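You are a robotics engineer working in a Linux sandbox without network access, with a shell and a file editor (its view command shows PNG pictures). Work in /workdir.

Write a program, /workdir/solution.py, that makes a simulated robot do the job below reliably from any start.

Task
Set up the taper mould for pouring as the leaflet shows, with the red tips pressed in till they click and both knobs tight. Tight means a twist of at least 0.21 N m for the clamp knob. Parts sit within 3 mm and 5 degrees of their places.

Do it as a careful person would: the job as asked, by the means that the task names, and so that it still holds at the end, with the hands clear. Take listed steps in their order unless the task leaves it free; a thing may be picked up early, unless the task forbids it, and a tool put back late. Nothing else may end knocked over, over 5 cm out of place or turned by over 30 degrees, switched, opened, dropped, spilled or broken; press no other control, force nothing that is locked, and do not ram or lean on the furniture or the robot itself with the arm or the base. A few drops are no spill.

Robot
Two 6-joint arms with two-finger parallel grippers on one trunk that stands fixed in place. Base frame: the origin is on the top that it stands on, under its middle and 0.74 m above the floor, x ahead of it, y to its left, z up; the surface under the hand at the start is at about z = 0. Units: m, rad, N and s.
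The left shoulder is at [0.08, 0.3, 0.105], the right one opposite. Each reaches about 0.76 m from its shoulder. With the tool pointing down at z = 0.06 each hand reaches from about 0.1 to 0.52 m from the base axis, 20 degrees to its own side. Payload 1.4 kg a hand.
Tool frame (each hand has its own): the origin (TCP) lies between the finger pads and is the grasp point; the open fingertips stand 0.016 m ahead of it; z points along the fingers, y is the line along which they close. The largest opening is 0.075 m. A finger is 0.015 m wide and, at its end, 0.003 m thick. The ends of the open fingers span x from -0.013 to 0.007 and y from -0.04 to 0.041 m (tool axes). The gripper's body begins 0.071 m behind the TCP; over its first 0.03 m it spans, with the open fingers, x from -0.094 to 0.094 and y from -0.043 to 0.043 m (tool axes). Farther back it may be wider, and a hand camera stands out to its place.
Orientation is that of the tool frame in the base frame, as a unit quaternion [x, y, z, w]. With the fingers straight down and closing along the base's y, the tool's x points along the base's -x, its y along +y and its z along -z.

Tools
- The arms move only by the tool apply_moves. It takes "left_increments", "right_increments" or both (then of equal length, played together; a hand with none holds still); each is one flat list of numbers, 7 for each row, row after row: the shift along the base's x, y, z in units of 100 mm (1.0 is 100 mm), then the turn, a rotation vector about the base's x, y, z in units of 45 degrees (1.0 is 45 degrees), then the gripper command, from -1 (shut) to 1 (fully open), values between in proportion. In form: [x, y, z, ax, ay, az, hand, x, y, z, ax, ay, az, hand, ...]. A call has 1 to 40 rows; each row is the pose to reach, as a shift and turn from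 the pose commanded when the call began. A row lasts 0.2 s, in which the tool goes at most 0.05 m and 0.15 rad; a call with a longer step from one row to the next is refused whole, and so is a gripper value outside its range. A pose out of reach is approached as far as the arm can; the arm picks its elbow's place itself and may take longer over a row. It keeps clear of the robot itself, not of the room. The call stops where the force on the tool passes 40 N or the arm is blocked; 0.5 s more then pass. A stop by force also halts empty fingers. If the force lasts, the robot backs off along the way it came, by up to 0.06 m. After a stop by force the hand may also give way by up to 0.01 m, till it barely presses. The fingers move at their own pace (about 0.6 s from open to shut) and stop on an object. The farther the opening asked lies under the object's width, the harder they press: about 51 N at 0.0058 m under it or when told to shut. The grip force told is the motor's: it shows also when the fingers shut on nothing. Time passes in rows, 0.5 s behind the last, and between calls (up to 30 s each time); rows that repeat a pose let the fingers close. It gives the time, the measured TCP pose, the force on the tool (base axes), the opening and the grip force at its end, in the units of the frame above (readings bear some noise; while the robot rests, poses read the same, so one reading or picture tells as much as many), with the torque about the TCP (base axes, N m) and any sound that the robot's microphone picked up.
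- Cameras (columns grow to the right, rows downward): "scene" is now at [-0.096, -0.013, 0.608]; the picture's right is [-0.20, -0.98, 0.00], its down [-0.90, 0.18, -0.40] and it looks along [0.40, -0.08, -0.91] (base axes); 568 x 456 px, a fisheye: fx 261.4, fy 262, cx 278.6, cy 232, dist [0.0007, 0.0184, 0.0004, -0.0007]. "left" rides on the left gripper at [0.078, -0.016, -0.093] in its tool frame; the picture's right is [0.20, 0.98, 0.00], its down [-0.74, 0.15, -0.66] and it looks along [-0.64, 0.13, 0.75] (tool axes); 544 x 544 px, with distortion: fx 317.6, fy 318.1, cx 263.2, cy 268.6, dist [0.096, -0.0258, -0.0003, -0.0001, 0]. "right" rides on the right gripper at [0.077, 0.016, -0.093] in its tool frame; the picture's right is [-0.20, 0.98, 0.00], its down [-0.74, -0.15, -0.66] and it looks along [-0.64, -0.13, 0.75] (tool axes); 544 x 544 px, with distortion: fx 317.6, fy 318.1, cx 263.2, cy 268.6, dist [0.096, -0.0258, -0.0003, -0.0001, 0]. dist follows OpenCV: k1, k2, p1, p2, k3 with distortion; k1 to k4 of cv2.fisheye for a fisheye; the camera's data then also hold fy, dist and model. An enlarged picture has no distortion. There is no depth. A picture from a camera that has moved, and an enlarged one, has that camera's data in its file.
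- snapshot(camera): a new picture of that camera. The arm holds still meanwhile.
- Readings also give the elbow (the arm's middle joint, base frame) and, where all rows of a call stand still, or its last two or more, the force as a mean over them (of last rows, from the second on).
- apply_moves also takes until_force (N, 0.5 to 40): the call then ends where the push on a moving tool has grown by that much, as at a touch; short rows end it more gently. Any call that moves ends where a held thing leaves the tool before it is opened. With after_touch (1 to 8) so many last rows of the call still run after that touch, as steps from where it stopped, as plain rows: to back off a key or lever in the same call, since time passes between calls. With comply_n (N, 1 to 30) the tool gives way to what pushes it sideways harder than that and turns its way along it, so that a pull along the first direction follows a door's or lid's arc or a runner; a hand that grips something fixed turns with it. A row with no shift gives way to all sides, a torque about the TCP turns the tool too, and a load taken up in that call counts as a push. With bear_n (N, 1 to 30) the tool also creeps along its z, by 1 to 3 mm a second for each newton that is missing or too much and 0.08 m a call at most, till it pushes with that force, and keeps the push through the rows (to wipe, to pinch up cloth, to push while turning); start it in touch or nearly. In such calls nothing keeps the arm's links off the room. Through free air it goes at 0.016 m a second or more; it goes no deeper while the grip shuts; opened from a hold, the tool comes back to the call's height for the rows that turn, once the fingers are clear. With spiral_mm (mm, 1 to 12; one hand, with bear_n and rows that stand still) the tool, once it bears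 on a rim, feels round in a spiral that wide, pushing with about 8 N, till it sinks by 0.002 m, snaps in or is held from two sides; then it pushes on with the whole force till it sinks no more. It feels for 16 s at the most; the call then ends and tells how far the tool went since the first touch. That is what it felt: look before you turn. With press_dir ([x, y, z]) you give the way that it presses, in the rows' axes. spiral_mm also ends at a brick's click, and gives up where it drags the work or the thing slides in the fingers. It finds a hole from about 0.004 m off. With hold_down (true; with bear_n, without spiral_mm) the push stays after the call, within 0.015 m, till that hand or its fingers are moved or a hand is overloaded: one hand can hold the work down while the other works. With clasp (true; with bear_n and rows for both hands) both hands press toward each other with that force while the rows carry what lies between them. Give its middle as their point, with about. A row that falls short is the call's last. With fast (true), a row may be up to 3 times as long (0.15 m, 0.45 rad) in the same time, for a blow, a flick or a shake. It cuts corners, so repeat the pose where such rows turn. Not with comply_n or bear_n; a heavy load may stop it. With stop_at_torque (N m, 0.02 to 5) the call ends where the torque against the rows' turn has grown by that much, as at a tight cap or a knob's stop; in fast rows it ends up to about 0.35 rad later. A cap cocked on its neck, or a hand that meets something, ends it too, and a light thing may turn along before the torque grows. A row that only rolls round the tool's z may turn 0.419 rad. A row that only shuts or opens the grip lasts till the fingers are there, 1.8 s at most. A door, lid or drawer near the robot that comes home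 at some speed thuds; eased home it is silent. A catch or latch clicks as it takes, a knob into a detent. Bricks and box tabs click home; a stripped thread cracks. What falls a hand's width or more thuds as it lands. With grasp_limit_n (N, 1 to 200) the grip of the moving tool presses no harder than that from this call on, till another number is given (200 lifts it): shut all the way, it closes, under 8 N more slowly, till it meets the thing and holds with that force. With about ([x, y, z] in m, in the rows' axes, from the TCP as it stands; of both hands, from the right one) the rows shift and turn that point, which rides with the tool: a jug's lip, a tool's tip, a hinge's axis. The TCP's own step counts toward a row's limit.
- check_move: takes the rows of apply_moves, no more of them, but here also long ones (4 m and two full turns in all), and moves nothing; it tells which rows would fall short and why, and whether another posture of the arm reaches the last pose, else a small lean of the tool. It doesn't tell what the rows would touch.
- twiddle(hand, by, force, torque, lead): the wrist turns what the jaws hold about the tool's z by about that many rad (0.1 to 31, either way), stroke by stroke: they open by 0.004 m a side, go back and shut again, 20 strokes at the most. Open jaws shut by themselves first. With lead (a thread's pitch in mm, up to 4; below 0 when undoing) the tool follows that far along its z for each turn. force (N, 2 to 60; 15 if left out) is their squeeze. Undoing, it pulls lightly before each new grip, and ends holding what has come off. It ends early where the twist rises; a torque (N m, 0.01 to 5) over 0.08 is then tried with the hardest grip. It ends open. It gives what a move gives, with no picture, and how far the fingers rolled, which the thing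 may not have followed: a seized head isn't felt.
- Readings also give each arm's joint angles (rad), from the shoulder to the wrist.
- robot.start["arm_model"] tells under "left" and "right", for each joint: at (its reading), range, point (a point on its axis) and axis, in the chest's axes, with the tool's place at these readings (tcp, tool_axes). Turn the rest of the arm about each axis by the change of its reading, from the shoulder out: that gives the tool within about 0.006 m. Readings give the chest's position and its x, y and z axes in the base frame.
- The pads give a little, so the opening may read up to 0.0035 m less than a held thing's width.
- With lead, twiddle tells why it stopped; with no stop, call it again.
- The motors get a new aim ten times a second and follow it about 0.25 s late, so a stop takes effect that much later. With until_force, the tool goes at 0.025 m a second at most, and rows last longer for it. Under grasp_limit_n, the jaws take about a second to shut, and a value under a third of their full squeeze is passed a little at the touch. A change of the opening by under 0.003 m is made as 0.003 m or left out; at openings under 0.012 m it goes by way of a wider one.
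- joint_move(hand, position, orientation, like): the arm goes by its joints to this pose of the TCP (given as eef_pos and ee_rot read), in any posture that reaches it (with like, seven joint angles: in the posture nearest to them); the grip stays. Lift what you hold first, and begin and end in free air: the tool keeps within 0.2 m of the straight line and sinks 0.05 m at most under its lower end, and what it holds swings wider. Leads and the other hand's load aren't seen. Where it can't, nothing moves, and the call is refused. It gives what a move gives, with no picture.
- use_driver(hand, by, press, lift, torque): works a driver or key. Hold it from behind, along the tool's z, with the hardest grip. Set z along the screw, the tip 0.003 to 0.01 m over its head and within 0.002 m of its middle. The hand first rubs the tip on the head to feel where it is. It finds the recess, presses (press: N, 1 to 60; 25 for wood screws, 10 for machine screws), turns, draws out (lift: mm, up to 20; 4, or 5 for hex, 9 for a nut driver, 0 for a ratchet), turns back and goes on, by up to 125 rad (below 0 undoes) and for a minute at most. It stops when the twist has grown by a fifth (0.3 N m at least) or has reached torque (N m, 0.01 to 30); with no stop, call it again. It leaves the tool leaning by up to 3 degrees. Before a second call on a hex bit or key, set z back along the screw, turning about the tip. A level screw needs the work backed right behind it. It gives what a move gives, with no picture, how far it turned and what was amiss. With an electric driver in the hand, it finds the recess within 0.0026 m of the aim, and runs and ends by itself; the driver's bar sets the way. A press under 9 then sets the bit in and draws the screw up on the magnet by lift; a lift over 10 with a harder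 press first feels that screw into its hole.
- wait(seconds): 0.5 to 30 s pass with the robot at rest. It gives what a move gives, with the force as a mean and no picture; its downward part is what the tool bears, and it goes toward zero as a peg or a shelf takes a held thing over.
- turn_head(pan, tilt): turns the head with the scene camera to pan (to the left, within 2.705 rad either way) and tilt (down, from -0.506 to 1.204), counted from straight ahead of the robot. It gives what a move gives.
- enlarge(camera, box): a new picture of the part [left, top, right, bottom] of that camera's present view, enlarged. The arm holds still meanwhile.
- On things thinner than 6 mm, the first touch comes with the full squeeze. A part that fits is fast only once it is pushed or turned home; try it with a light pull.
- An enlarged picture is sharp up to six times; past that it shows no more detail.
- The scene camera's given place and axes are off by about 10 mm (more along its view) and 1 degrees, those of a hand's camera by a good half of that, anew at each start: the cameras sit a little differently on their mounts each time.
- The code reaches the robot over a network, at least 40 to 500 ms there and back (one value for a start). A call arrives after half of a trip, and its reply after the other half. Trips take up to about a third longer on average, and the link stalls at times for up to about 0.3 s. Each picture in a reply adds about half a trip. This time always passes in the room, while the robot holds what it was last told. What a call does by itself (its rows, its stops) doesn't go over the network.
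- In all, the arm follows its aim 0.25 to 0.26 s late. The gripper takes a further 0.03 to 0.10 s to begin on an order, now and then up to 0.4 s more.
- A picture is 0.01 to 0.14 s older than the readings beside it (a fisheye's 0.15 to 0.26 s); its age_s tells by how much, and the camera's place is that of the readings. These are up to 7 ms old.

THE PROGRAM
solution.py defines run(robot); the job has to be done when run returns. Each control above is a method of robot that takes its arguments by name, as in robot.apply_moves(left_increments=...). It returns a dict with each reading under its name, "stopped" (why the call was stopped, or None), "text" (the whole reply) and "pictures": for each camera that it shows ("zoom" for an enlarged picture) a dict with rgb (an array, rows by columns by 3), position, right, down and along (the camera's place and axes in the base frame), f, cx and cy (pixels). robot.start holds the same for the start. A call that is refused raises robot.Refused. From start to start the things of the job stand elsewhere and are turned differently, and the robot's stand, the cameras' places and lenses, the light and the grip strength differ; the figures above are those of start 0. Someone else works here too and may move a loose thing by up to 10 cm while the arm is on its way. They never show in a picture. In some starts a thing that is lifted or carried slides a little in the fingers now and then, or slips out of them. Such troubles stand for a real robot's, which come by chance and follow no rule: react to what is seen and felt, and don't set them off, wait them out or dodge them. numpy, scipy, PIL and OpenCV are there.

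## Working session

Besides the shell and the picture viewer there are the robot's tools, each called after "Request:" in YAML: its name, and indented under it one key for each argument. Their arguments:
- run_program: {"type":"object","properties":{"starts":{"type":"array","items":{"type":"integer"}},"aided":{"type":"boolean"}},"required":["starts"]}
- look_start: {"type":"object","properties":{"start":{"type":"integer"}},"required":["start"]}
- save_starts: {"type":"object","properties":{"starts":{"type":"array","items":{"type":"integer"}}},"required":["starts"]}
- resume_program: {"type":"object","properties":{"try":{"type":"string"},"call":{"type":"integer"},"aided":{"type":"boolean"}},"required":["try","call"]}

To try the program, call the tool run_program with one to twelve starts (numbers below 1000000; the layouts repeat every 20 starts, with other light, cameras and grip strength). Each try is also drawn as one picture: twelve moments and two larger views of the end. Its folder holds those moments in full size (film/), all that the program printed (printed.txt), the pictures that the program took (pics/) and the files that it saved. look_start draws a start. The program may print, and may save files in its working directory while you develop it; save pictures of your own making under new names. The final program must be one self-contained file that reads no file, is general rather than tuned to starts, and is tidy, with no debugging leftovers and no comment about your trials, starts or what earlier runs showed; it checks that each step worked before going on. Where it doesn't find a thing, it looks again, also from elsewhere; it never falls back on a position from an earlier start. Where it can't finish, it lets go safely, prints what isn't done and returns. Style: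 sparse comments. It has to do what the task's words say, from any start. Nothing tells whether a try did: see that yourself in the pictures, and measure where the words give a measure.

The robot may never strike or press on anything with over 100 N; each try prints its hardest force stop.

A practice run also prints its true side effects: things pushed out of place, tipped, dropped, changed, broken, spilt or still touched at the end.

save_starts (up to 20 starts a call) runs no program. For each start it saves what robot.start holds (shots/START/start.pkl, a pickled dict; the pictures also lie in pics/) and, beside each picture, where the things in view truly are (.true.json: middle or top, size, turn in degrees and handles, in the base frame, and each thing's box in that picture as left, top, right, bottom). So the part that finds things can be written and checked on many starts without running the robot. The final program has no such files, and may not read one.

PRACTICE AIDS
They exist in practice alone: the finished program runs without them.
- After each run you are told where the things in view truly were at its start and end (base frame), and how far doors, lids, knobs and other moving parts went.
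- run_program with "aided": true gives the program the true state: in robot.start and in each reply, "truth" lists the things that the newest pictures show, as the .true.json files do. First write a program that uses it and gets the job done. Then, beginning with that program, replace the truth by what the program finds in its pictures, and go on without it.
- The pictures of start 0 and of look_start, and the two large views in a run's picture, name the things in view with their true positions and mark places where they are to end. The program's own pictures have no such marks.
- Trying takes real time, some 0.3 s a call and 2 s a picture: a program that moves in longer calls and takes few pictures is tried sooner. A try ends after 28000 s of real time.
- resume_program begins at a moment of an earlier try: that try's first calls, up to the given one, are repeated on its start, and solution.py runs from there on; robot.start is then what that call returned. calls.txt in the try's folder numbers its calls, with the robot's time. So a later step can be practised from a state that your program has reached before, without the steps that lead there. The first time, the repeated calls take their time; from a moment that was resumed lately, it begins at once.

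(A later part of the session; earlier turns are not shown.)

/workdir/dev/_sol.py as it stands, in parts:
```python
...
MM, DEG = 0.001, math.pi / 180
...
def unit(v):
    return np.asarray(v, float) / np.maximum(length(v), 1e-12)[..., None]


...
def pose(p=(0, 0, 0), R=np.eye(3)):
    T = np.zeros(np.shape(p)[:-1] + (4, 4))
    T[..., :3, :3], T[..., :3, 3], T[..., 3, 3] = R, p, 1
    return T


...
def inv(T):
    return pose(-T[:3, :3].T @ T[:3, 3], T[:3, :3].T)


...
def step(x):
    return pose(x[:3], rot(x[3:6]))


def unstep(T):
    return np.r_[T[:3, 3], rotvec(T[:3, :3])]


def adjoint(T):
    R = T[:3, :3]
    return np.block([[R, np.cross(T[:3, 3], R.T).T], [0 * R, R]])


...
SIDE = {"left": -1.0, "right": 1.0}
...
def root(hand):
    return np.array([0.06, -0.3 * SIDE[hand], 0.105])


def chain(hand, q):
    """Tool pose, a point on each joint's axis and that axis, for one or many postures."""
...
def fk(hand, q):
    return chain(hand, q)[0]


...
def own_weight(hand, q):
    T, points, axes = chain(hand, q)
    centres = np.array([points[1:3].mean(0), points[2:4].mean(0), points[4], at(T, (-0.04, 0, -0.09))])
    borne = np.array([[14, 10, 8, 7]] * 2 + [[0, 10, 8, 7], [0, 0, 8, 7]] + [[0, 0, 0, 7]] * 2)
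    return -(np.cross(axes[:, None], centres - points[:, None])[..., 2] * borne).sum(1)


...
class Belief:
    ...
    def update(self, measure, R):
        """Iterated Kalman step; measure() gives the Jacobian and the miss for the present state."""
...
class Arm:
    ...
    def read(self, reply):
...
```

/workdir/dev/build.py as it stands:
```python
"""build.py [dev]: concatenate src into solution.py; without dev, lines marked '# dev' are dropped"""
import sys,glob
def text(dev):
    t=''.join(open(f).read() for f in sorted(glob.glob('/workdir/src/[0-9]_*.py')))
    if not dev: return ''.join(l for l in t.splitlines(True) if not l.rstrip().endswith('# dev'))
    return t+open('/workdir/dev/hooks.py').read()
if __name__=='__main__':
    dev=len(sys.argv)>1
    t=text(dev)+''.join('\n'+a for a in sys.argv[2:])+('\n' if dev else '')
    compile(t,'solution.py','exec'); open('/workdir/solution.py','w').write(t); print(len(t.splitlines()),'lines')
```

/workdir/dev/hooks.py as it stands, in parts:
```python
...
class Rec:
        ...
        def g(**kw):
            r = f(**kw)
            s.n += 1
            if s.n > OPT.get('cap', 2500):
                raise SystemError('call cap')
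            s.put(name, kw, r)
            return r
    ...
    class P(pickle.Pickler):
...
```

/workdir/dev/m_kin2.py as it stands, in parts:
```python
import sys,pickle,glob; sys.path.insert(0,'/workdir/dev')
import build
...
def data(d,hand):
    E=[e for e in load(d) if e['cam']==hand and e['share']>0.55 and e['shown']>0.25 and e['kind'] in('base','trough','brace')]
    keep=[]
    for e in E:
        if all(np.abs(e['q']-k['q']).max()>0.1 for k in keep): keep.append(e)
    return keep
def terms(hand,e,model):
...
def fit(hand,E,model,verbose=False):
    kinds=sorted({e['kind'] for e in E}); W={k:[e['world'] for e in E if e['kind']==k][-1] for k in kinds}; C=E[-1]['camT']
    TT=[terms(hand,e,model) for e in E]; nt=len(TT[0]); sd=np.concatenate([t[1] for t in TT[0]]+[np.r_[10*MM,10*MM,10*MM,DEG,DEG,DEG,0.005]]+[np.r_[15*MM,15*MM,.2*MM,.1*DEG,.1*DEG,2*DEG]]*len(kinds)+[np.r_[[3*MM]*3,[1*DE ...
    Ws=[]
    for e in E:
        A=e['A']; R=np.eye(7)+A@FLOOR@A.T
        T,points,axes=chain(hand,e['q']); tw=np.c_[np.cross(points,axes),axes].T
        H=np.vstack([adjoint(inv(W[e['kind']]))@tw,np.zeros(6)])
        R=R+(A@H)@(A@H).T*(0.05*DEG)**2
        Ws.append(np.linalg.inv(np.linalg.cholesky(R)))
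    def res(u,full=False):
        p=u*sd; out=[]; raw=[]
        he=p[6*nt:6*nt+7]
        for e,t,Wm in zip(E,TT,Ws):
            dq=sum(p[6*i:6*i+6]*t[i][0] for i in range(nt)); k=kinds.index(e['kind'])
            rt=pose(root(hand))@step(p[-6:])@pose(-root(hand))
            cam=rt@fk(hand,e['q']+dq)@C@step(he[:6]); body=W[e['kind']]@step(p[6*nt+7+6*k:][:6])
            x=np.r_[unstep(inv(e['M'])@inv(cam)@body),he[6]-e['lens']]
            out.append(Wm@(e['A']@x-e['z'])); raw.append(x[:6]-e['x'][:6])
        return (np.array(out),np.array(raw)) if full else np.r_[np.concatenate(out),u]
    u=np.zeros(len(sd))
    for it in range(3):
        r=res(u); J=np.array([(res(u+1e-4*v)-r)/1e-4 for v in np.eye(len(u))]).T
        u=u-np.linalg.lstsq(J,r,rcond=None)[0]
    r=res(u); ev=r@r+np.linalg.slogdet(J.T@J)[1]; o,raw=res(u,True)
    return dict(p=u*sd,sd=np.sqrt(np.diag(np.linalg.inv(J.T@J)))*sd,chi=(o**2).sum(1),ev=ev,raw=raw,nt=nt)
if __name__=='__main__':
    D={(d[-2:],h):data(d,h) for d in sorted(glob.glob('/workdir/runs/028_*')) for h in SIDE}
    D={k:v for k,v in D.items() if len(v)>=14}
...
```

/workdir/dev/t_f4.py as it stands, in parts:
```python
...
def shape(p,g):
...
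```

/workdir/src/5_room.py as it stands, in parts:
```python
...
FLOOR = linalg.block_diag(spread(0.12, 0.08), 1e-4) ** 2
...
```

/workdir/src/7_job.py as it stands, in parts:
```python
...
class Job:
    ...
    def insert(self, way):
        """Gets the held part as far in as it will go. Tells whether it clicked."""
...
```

```bash
cd /workdir; cat > /tmp/a.py <<'E'
import sys; sys.path.insert(0,'/workdir/dev')
import m_kin2
src=open('/workdir/dev/m_kin2.py').read().split("if __name__")[0].replace("np.r_[15*MM,15*MM,.2*MM,.1*DEG,.1*DEG,2*DEG]","np.r_[15*MM,15*MM,BZ*MM,BT*DEG,BT*DEG,2*DEG]")
exec(src)
D={(d[-2:],h):data(d,h) for d in sorted(glob.glob('/workdir/runs/028_*')) for h in SIDE}
D={k:v for k,v in D.items() if len(v)>=14}
for BZ,BT,m in ((.2,1.,[]),(2,1.,[]),(2,1.,['root'])):
  tot=0
  for k,E in D.items():
    r=fit(k[1],E,['off','way','flex']+m); p,s=r['p'],r['sd']; tot+=r['ev']
    kinds=sorted({e['kind'] for e in E}); out=[]
    for i,kd in enumerate(kinds):
        W=[e['world'] for e in E if e['kind']==kd][-1]@step(p[25+6*i:][:6])
        out.append(f"{kd}({sum(e['kind']==kd for e in E)}) z {W[2,3]/MM:.1f} up {(W[:2,2]/DEG).round(2)}")
    if BZ==2 and not m: print(k,*out,'chi %.1f'%r['chi'].mean())
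  print(BZ,BT,m,tot)
E
python3 /tmp/a.py; cat dev/res.py; python3 dev/res.py base 028_start38 | head -40
```

```text
0.2 1.0 [] 5023.077419635547
('20', 'left') base(21) z 5.8 up [1.06 0.12] trough(5) z -3.2 up [1.06 0.07] chi 5.1
('20', 'right') base(20) z 2.6 up [ 0.39 -0.09] brace(5) z 9.7 up [0.2  0.02] trough(4) z -0.2 up [ 0.25 -0.2 ] chi 4.3
('28', 'left') base(15) z 1.8 up [0.15 0.12] brace(1) z 11.9 up [-0.24  0.74] trough(1) z -1.1 up [-0.56 -0.28] chi 4.3
('30', 'left') base(21) z 3.6 up [1.08 0.16] brace(4) z 9.8 up [1.13 0.04] trough(4) z -1.8 up [0.46 0.16] chi 5.4
('30', 'right') base(14) z 3.3 up [-0.11  0.24] brace(2) z 12.5 up [-0.45  0.27] chi 6.9
('31', 'left') base(29) z 3.6 up [0.58 0.12] trough(1) z -1.8 up [0.32 0.06] chi 5.5
('31', 'right') base(23) z 4.2 up [ 0.86 -0.08] brace(3) z 9.9 up [ 0.45 -0.03] trough(1) z 0.0 up [ 0.97 -0.14] chi 5.2
('32', 'left') base(26) z 3.3 up [ 0.53 -0.02] trough(4) z -1.2 up [0.13 0.12] chi 4.4
('38', 'left') base(22) z 3.2 up [1.5  0.55] brace(2) z 8.0 up [1.14 0.69] trough(5) z -5.3 up [0.98 0.09] chi 7.1
('38', 'right') base(24) z 7.0 up [ 0.64 -0.19] brace(2) z 13.1 up [ 1.07 -0.2 ] chi 9.4
('39', 'left') base(21) z 1.5 up [0.47 0.05] brace(4) z 8.6 up [0.27 0.18] trough(4) z -2.4 up [ 0.65 -0.2 ] chi 5.2
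('39', 'right') base(14) z 5.7 up [-0.51  0.32] brace(5) z 10.7 up [-0.1  0.4] chi 7.5
2 1.0 [] 4580.409292071439
2 1.0 ['root'] 4558.8665572379305
import sys,pickle,glob,numpy as np,collections
G=collections.defaultdict(list)
for run in sys.argv[2:]:
  for d in glob.glob(f'/workdir/runs/{run}*/res.pkl'):
    f=open(d,'rb')
    while True:
        try: k,cam,kind,e,r,s,scale=pickle.load(f)
        except EOFError: break
        if kind not in sys.argv[1].split(','): continue
        for i in range(len(e)):
            p=e['point'][i]*1000; vert=abs(e['along'][i][2])>.9
            straight=np.abs(e['along'][i]).max()>.9999
            key=(kind,'scene' if cam=='scene' else 'hand',int(e['cue'][i]),int(e['side'][i]),round(float(e['weight'][i]),1),'vert z%d'%(p[2]//20*20) if vert else ('line' + 'xy'[int(abs(e['along'][i][1])>.5)] if straight else 'ring')+' z%.0f'%p[2])
            G[key].append((r[i],s[i]))
for k in sorted(G):
    a=np.array(G[k]); ok=a[:,1]>.06
    if len(a)>25: print(*k,'n',len(a),'found %.2f'%ok.mean(),'inward res',np.percentile(a[ok,0],[25,50,75]).round(2) if ok.any() else '', 'str %.2f'%np.median(a[:,1]))
base hand 0 0 0.3 vert z0 n 133 found 0.98 inward res [-0.01  0.12  0.51] str 0.35
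base hand 0 0 0.3 vert z100 n 348 found 0.98 inward res [-0.1   0.05  0.29] str 0.45
base hand 0 0 0.3 vert z20 n 580 found 0.99 inward res [0.02 0.17 0.42] str 0.44
base hand 0 0 0.3 vert z40 n 528 found 0.98 inward res [-0.04  0.15  0.4 ] str 0.43
base hand 0 0 0.3 vert z60 n 324 found 0.98 inward res [-0.11  0.11  0.33] str 0.46
base hand 0 0 0.3 vert z80 n 349 found 0.98 inward res [-0.1   0.06  0.31] str 0.48
base hand 1 0 1.0 liney z66 n 35 found 0.89 inward res [-0.09  0.1   0.28] str 0.93
base hand 1 0 1.0 ring z66 n 843 found 0.89 inward res [-0.21  0.04  0.23] str 0.72
base hand 1 0 1.0 vert z120 n 217 found 0.52 inward res [-0.17  0.03  0.25] str 0.11
base hand 1 1 1.0 ring z132 n 65 found 0.54 inward res [-0.29 -0.08  0.06] str 0.21
base hand 1 1 1.0 ring z133 n 91 found 0.45 inward res [0.   0.07 0.42] str 0.00
base hand 2 0 1.0 linex z12 n 435 found 1.00 inward res [-0.13  0.14  0.3 ] str 0.97
base hand 2 0 1.0 ring z12 n 6990 found 0.99 inward res [-0.13  0.13  0.28] str 0.91
base hand 4 -1 0.6 linex z0 n 808 found 0.98 inward res [-0.46 -0.16  0.02] str 0.34
base hand 4 -1 0.6 liney z0 n 192 found 1.00 inward res [0.05 0.17 0.33] str 0.23
base hand 4 1 1.0 linex z12 n 1750 found 0.99 inward res [-0.25 -0.02  0.14] str 0.40
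base hand 4 1 1.0 liney z12 n 596 found 1.00 inward res [-0.29 -0.14 -0.  ] str 0.37
base scene 0 0 0.3 vert z0 n 42 found 0.95 inward res [-0.71  0.14  0.43] str 0.23
base scene 0 0 0.3 vert z100 n 183 found 0.99 inward res [-0.01  0.24  0.47] str 0.44
base scene 0 0 0.3 vert z20 n 193 found 0.99 inward res [0.11 0.28 0.66] str 0.34
base scene 0 0 0.3 vert z40 n 167 found 1.00 inward res [0.18 0.38 0.86] str 0.46
base scene 0 0 0.3 vert z60 n 119 found 1.00 inward res [0.34 0.45 0.67] str 0.73
base scene 0 0 0.3 vert z80 n 155 found 0.99 inward res [-0.    0.16  0.43] str 0.39
base scene 1 0 1.0 ring z66 n 300 found 0.90 inward res [-0.18  0.01  0.23] str 1.07
base scene 1 0 1.0 vert z120 n 146 found 1.00 inward res [-0.04  0.12  0.96] str 0.84
base scene 1 1 1.0 ring z132 n 105 found 1.00 inward res [-0.12 -0.05 -0.01] str 0.97
base scene 2 0 1.0 linex z12 n 73 found 1.00 inward res [-0.29 -0.08  0.05] str 0.94
base scene 2 0 1.0 ring z12 n 1173 found 1.00 inward res [-0.45 -0.26 -0.07] str 0.80
base scene 4 -1 0.6 linex z0 n 364 found 1.00 inward res [-0.29 -0.15 -0.02] str 0.36
base scene 4 1 1.0 linex z12 n 245 found 1.00 inward res [-0.51 -0.39 -0.23] str 0.41
base scene 4 1 1.0 liney z12 n 314 found 1.00 inward res [-0.25 -0.12 -0.02] str 0.39
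```

```bash
cd /workdir; cat > dev/m_kin3.py <<'E'
import sys; sys.path.insert(0,'/workdir/dev')
from m_kin2 import *
def cols(hand,e):
    q,w=e['q'],e['way']; tau=own_weight(hand,q); T,P,ax=chain(hand,q)
    R=lambda p,a:np.r_[np.cross(p,a),a]; S=lambda a:np.r_[a,0,0,0]
    tw=[R(P[j],ax[j]) for j in range(6)]; C={}
    for j in range(6):
        C[f'off{j+1}']=tw[j]*2*DEG; C[f'way{j+1}']=-w[j]*tw[j]*.12*DEG
        C[f'flex{j+1}']=tau[j]*tw[j]*[0,.1,.1,.6,.8,.5][j]*DEG
        C[f'sign{j+1}']=np.tanh(tau[j]/[1,.5,.5,.15,.15,.08][j])*tw[j]*.2*DEG
        C[f'scale{j+1}']=(q[j]-[0,0,1.5,0,1.57,0][j])*tw[j]*.5*DEG
        C[f'sin{j+1}']=np.sin(q[j])*tw[j]*.5*DEG; C[f'cos{j+1}']=np.cos(q[j])*tw[j]*.5*DEG
        C[f'sin2_{j+1}']=np.sin(2*q[j])*tw[j]*.2*DEG; C[f'cos2_{j+1}']=np.cos(2*q[j])*tw[j]*.2*DEG
    X,Y,Z=np.eye(3); out=np.cross(ax[1],Z); up_,fo,wr=(unit(P[k+1]-P[k]) for k in (1,2,3))
    C.update(rootx=R(P[0],X)*DEG,rooty=R(P[0],Y)*DEG,rootz=S(Z)*3*MM,tw12=R(P[1],out)*DEG,r12=S(out)*3*MM,side=S(ax[1])*3*MM,
      uroll=R(P[1],up_)*DEG,uyaw=R(P[2],np.cross(up_,ax[1]))*DEG,ulen=S(up_)*3*MM,froll=R(P[2],fo)*DEG,fyaw=R(P[3],np.cross(fo,ax[1]))*DEG,flen=S(fo)*3*MM,
      wroll=R(P[3],wr)*DEG,wlen=S(wr)*3*MM,tw56=R(P[4],np.cross(ax[4],ax[5]))*DEG,d5=S(ax[4])*3*MM,d56=S(np.cross(ax[4],ax[5]))*3*MM,
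      trunky=R(np.zeros(3),Y)*DEG,trunkx=R(np.zeros(3),X)*DEG,mountflex=R(P[0],ax[1])*tau[1]*.1*DEG)
    return C
def prepare(hand,E):
    r=fit(hand,E,['off','way','flex','root']); p=r['p']; kinds=sorted({e['kind'] for e in E})
    W={k:[e['world'] for e in E if e['kind']==k][-1] for k in kinds}; C0=E[-1]['camT']; he=p[18:25]
    rows=[]; names=None
    for e in E:
        t=terms(hand,e,['off','way','flex']); dq=sum(p[6*i:6*i+6]*t[i][0] for i in range(3)); k=kinds.index(e['kind'])
        rt=pose(root(hand))@step(p[-6:])@pose(-root(hand)); cam=rt@fk(hand,e['q']+dq)@C0@step(he[:6]); body=W[e['kind']]@step(p[25+6*k:][:6])
        x=np.r_[unstep(inv(e['M'])@inv(cam)@body),he[6]-e['lens']]
        C=cols(hand,dict(e,q=e['q']+dq)); names=list(C); Ad=adjoint(inv(body)); T,P,ax=chain(hand,e['q']+dq); tw=np.c_[np.cross(P,ax),ax].T
        H=np.zeros((7,len(names)+7+6*len(kinds))); H[:6,:len(names)]=-Ad@np.array(list(C.values())).T
        sdh=np.r_[10*MM,10*MM,10*MM,DEG,DEG,DEG,0.005]; sdb=np.r_[15*MM,15*MM,.2*MM,.1*DEG,.1*DEG,2*DEG]
        H[:6,len(names):len(names)+6]=-Ad@adjoint(cam)*sdh[:6]; H[6,len(names)+6]=sdh[6]; H[:6,len(names)+7+6*k:][:,:6]=np.diag(sdb)
        # value at all-zero errors
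        x0=x.copy(); x0[:6]+=Ad@(tw@dq+adjoint(pose(root(hand)))@p[-6:]+adjoint(cam)@he[:6])-p[25+6*k:][:6]; x0[6]-=he[6]
        A=e['A']; Hq=np.vstack([Ad@tw,np.zeros(6)])
        rows.append((A@H,e['z']-A@x0,np.eye(7)+A@FLOOR@A.T,A@Hq))
    return names,rows
def solve(prep,use,slack=0.05):
    names,rows=prep; idx=[names.index(n) for n in use]+list(range(len(names),rows[0][0].shape[1]))
    J=[];y=[];ld=0
    for H,z,R,Hq in rows:
        L=np.linalg.cholesky(R+Hq@Hq.T*(slack*DEG)**2); ld+=2*np.log(np.diag(L)).sum()
        J.append(np.linalg.solve(L,H[:,idx])); y.append(np.linalg.solve(L,z))
    J=np.vstack(J);y=np.concatenate(y); N=J.T@J+np.eye(len(idx)); u=np.linalg.solve(N,J.T@y); r=y-J@u
    return r@r+u@u+np.linalg.slogdet(N)[1]+ld,u,np.sqrt(np.diag(np.linalg.inv(N))),(r@r)/len(rows)
if __name__=='__main__':
    D={(d[-2:],h):data(d,h) for d in sorted(glob.glob('/workdir/runs/028_*')) for h in SIDE}
    PR={k:prepare(k[1],E) for k,E in D.items() if len(E)>=14}; pickle.dump(PR,open('/tmp/pr.pkl','wb'))
    names=next(iter(PR.values()))[0]
    use=[f'{a}{j}' for a in('off','way','flex') for j in range(1,7)]
    ev=lambda u:sum(solve(p,u)[0] for p in PR.values())
    for it in range(6):
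        e0=ev(use); g=sorted((ev(use+[n])-e0,n) for n in names if n not in use)
        print('%.0f'%e0,[(n,round(d)) for d,n in g[:7]]); 
        if g[0][0]>-3: break
        use.append(g[0][1])
    for k,p in PR.items():
        e,u,s,chi=solve(p,use); print(k,'off',2*u[:6],'extra',u[18:len(use)],'+-',s[18:len(use)],'chi %.1f'%chi)
E
python3 dev/m_kin3.py
```

```text
8301 [('rooty', -859), ('trunky', -820), ('rootx', -482), ('trunkx', -367), ('ulen', -104), ('d5', -51), ('scale3', -49)]
7441 [('ulen', -86), ('cos3', -46), ('scale3', -45), ('sin2_3', -44), ('sign5', -42), ('scale4', -40), ('cos5', -38)]
7355 [('scale4', -33), ('sign5', -31), ('cos4', -27), ('cos5', -24), ('cos2_4', -24), ('scale5', -24), ('sin4', -23)]
7322 [('sign5', -29), ('cos5', -20), ('scale5', -19), ('sin2_5', -19), ('d56', -15), ('rootx', -4), ('sin5', -1)]
7293 [('d56', -15), ('scale5', -9), ('cos5', -8), ('sin2_5', -4), ('sin5', -2), ('rootx', -1), ('sign2', -1)]
7278 [('rootx', -11), ('scale5', -8), ('cos5', -7), ('sin2_5', -4), ('uyaw', -3), ('scale2', -2), ('sin2', -1)]
('20', 'left') off [-1.   -0.27  0.78  0.63 -3.26  0.25] extra [-1.41 -0.85 -0.03  0.62 -0.69  0.39] +- [0.17 0.19 0.45 0.67 0.22 0.22] chi 4.5
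('20', 'right') off [ 0.19 -0.15 -0.03 -1.68 -0.73 -0.19] extra [-0.45 -0.04 -0.1   1.11  0.13 -0.2 ] +- [0.12 0.17 0.3  0.47 0.09 0.06] chi 4.1
('28', 'left') off [ 1.47  0.09 -0.13 -2.05  1.78 -0.24] extra [-0.54 -0.1  -1.16  1.15 -0.19 -0.11] +- [0.19 0.27 0.38 0.66 0.22 0.15] chi 4.2
('30', 'left') off [-0.29  0.31  0.21  1.51  1.29 -1.46] extra [-0.86 -0.4   0.57  1.64 -0.08  0.04] +- [0.12 0.18 0.39 0.53 0.09 0.06] chi 5.1
('30', 'right') off [ 1.34 -2.77  1.5  -3.07 -3.2  -1.34] extra [ 0.13 -1.4  -1.48  0.59  0.59  0.05] +- [0.22 0.33 0.39 0.73 0.38 0.31] chi 5.1
('31', 'left') off [ 1.42 -0.04  0.12 -2.02  0.72  2.28] extra [-0.67 -0.33  0.27  0.94  0.16 -0.06] +- [0.15 0.11 0.33 0.58 0.15 0.16] chi 5.2
('31', 'right') off [-1.61  0.06  0.83  0.31 -1.25  1.25] extra [-0.99 -0.25  1.01  0.33  0.31 -0.21] +- [0.13 0.14 0.35 0.51 0.13 0.11] chi 4.9
('32', 'left') off [-1.39 -0.44  1.24  1.26 -0.77 -2.55] extra [-0.62 -0.34  0.64  1.07  0.12 -0.1 ] +- [0.15 0.14 0.41 0.54 0.13 0.12] chi 3.9
('38', 'left') off [ 0.86  0.8   0.74  0.29 -1.6   0.05] extra [-1.6  -0.23  0.09  1.62 -0.04  0.18] +- [0.12 0.15 0.29 0.52 0.09 0.07] chi 6.5
('38', 'right') off [-2.24 -1.56  1.54  4.65 -1.91  1.1 ] extra [-0.32 -0.67  1.63  0.36 -0.27 -0.58] +- [0.13 0.11 0.36 0.57 0.18 0.19] chi 7.0
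('39', 'left') off [ 1.06  0.38  1.18 -1.47  0.59 -2.53] extra [-0.77 -0.22 -0.25  0.71 -0.13 -0.09] +- [0.12 0.16 0.28 0.48 0.11 0.06] chi 4.9
('39', 'right') off [-0.2  -2.    0.38  0.6  -0.73 -0.38] extra [-0.14 -0.67  0.11 -0.12  2.66 -1.66] +- [0.26 0.37 0.59 0.78 0.41 0.33] chi 6.7
```

```bash
cd /workdir; python3 - <<'E'
s=open('dev/m_kin3.py').read()
s=s.replace("      trunky=","      mfy=R(P[0],Y)*tau[1]*ax[1][1]*.1*DEG,mfx=R(P[0],X)*tau[1]*ax[1][0]*.1*DEG,sagz=S(Z)*tau[1]*.5*MM,rootdx=S(X)*3*MM,\n      trunky=")
s=s.replace("    for k,p in PR.items():","""    print('drop',sorted((round(ev([m for m in use if m!=n])-ev(use)),n) for n in use))
    U=np.array([solve(p,use)[1][:len(use)] for p in PR.values()]); S=np.array([solve(p,use)[2][:len(use)] for p in PR.values()])
    for i,n in enumerate(use): print(n,'mean %.2f sd %.2f post %.2f'%(U[:,i].mean(),U[:,i].std(),S[:,i].mean()))
    print([(sl,round(sum(solve(p,use,sl)[0] for p in PR.values()))) for sl in (0.01,0.03,0.05,0.08,0.12)])
    for k,p in []:""")
open('dev/m_kin3.py','w').write(s)
E
python3 dev/m_kin3.py
```

```text
8301 [('rooty', -859), ('trunky', -820), ('mfy', -644), ('mfx', -642), ('rootx', -482), ('trunkx', -367), ('ulen', -104)]
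7441 [('ulen', -86), ('cos3', -46), ('scale3', -45), ('sin2_3', -44), ('sign5', -42), ('scale4', -40), ('cos5', -38)]
7355 [('mfx', -40), ('mfy', -33), ('scale4', -33), ('sign5', -31), ('cos4', -27), ('cos5', -24), ('cos2_4', -24)]
7316 [('scale4', -34), ('cos4', -27), ('sign5', -26), ('cos2_4', -24), ('sin4', -23), ('d56', -20), ('sin2_4', -18)]
7282 [('sign5', -25), ('d56', -23), ('sin2_5', -13), ('cos5', -13), ('scale5', -12), ('sin2_2', 0), ('sign6', 0)]
7257 [('d56', -23), ('scale5', -3), ('cos5', -3), ('sin2_5', -1), ('sin2', 0), ('sign2', 0), ('sin2_2', 0)]
drop [(-25, 'flex2'), (-17, 'way3'), (-9, 'way2'), (0, 'flex1'), (0, 'flex6'), (4, 'way4'), (7, 'flex5'), (7, 'off1'), (13, 'flex3'), (13, 'off6'), (16, 'off3'), (23, 'd56'), (24, 'sign5'), (32, 'way5'), (33, 'way6'), (36, 'scale4'), (44, 'mfx'), (89, 'ulen'), (108, 'off2'), (243, 'rooty'), (313, 'off4'), (331, 'flex4'), (731, 'way1'), (4391, 'off5')]
off1 mean -0.01 sd 0.63 post 0.41
off2 mean -0.17 sd 0.44 post 0.10
off3 mean 0.35 sd 0.30 post 0.22
off4 mean -0.02 sd 0.99 post 0.19
off5 mean -0.32 sd 0.76 post 0.04
off6 mean -0.16 sd 0.70 post 0.43
way1 mean 1.16 sd 0.13 post 0.16
way2 mean 0.10 sd 0.29 post 0.19
way3 mean -0.09 sd 0.35 post 0.21
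way4 mean 0.17 sd 0.33 post 0.21
way5 mean 0.46 sd 0.24 post 0.21
way6 mean 0.52 sd 0.34 post 0.24
flex1 mean 0.00 sd 0.00 post 1.00
flex2 mean 0.20 sd 0.21 post 0.22
flex3 mean -0.28 sd 0.85 post 0.71
flex4 mean 0.87 sd 0.74 post 0.27
flex5 mean 0.37 sd 0.66 post 0.60
flex6 mean -0.01 sd 0.01 post 1.00
rooty mean -0.50 sd 0.57 post 0.19
ulen mean -0.51 sd 0.40 post 0.19
mfx mean 0.48 sd 0.36 post 0.22
scale4 mean 0.05 sd 0.84 post 0.38
sign5 mean 0.83 sd 0.46 post 0.58
d56 mean 0.19 sd 0.79 post 0.18
[(0.01, 8684), (0.03, 7429), (0.05, 7234), (0.08, 7345), (0.12, 7641)]
```

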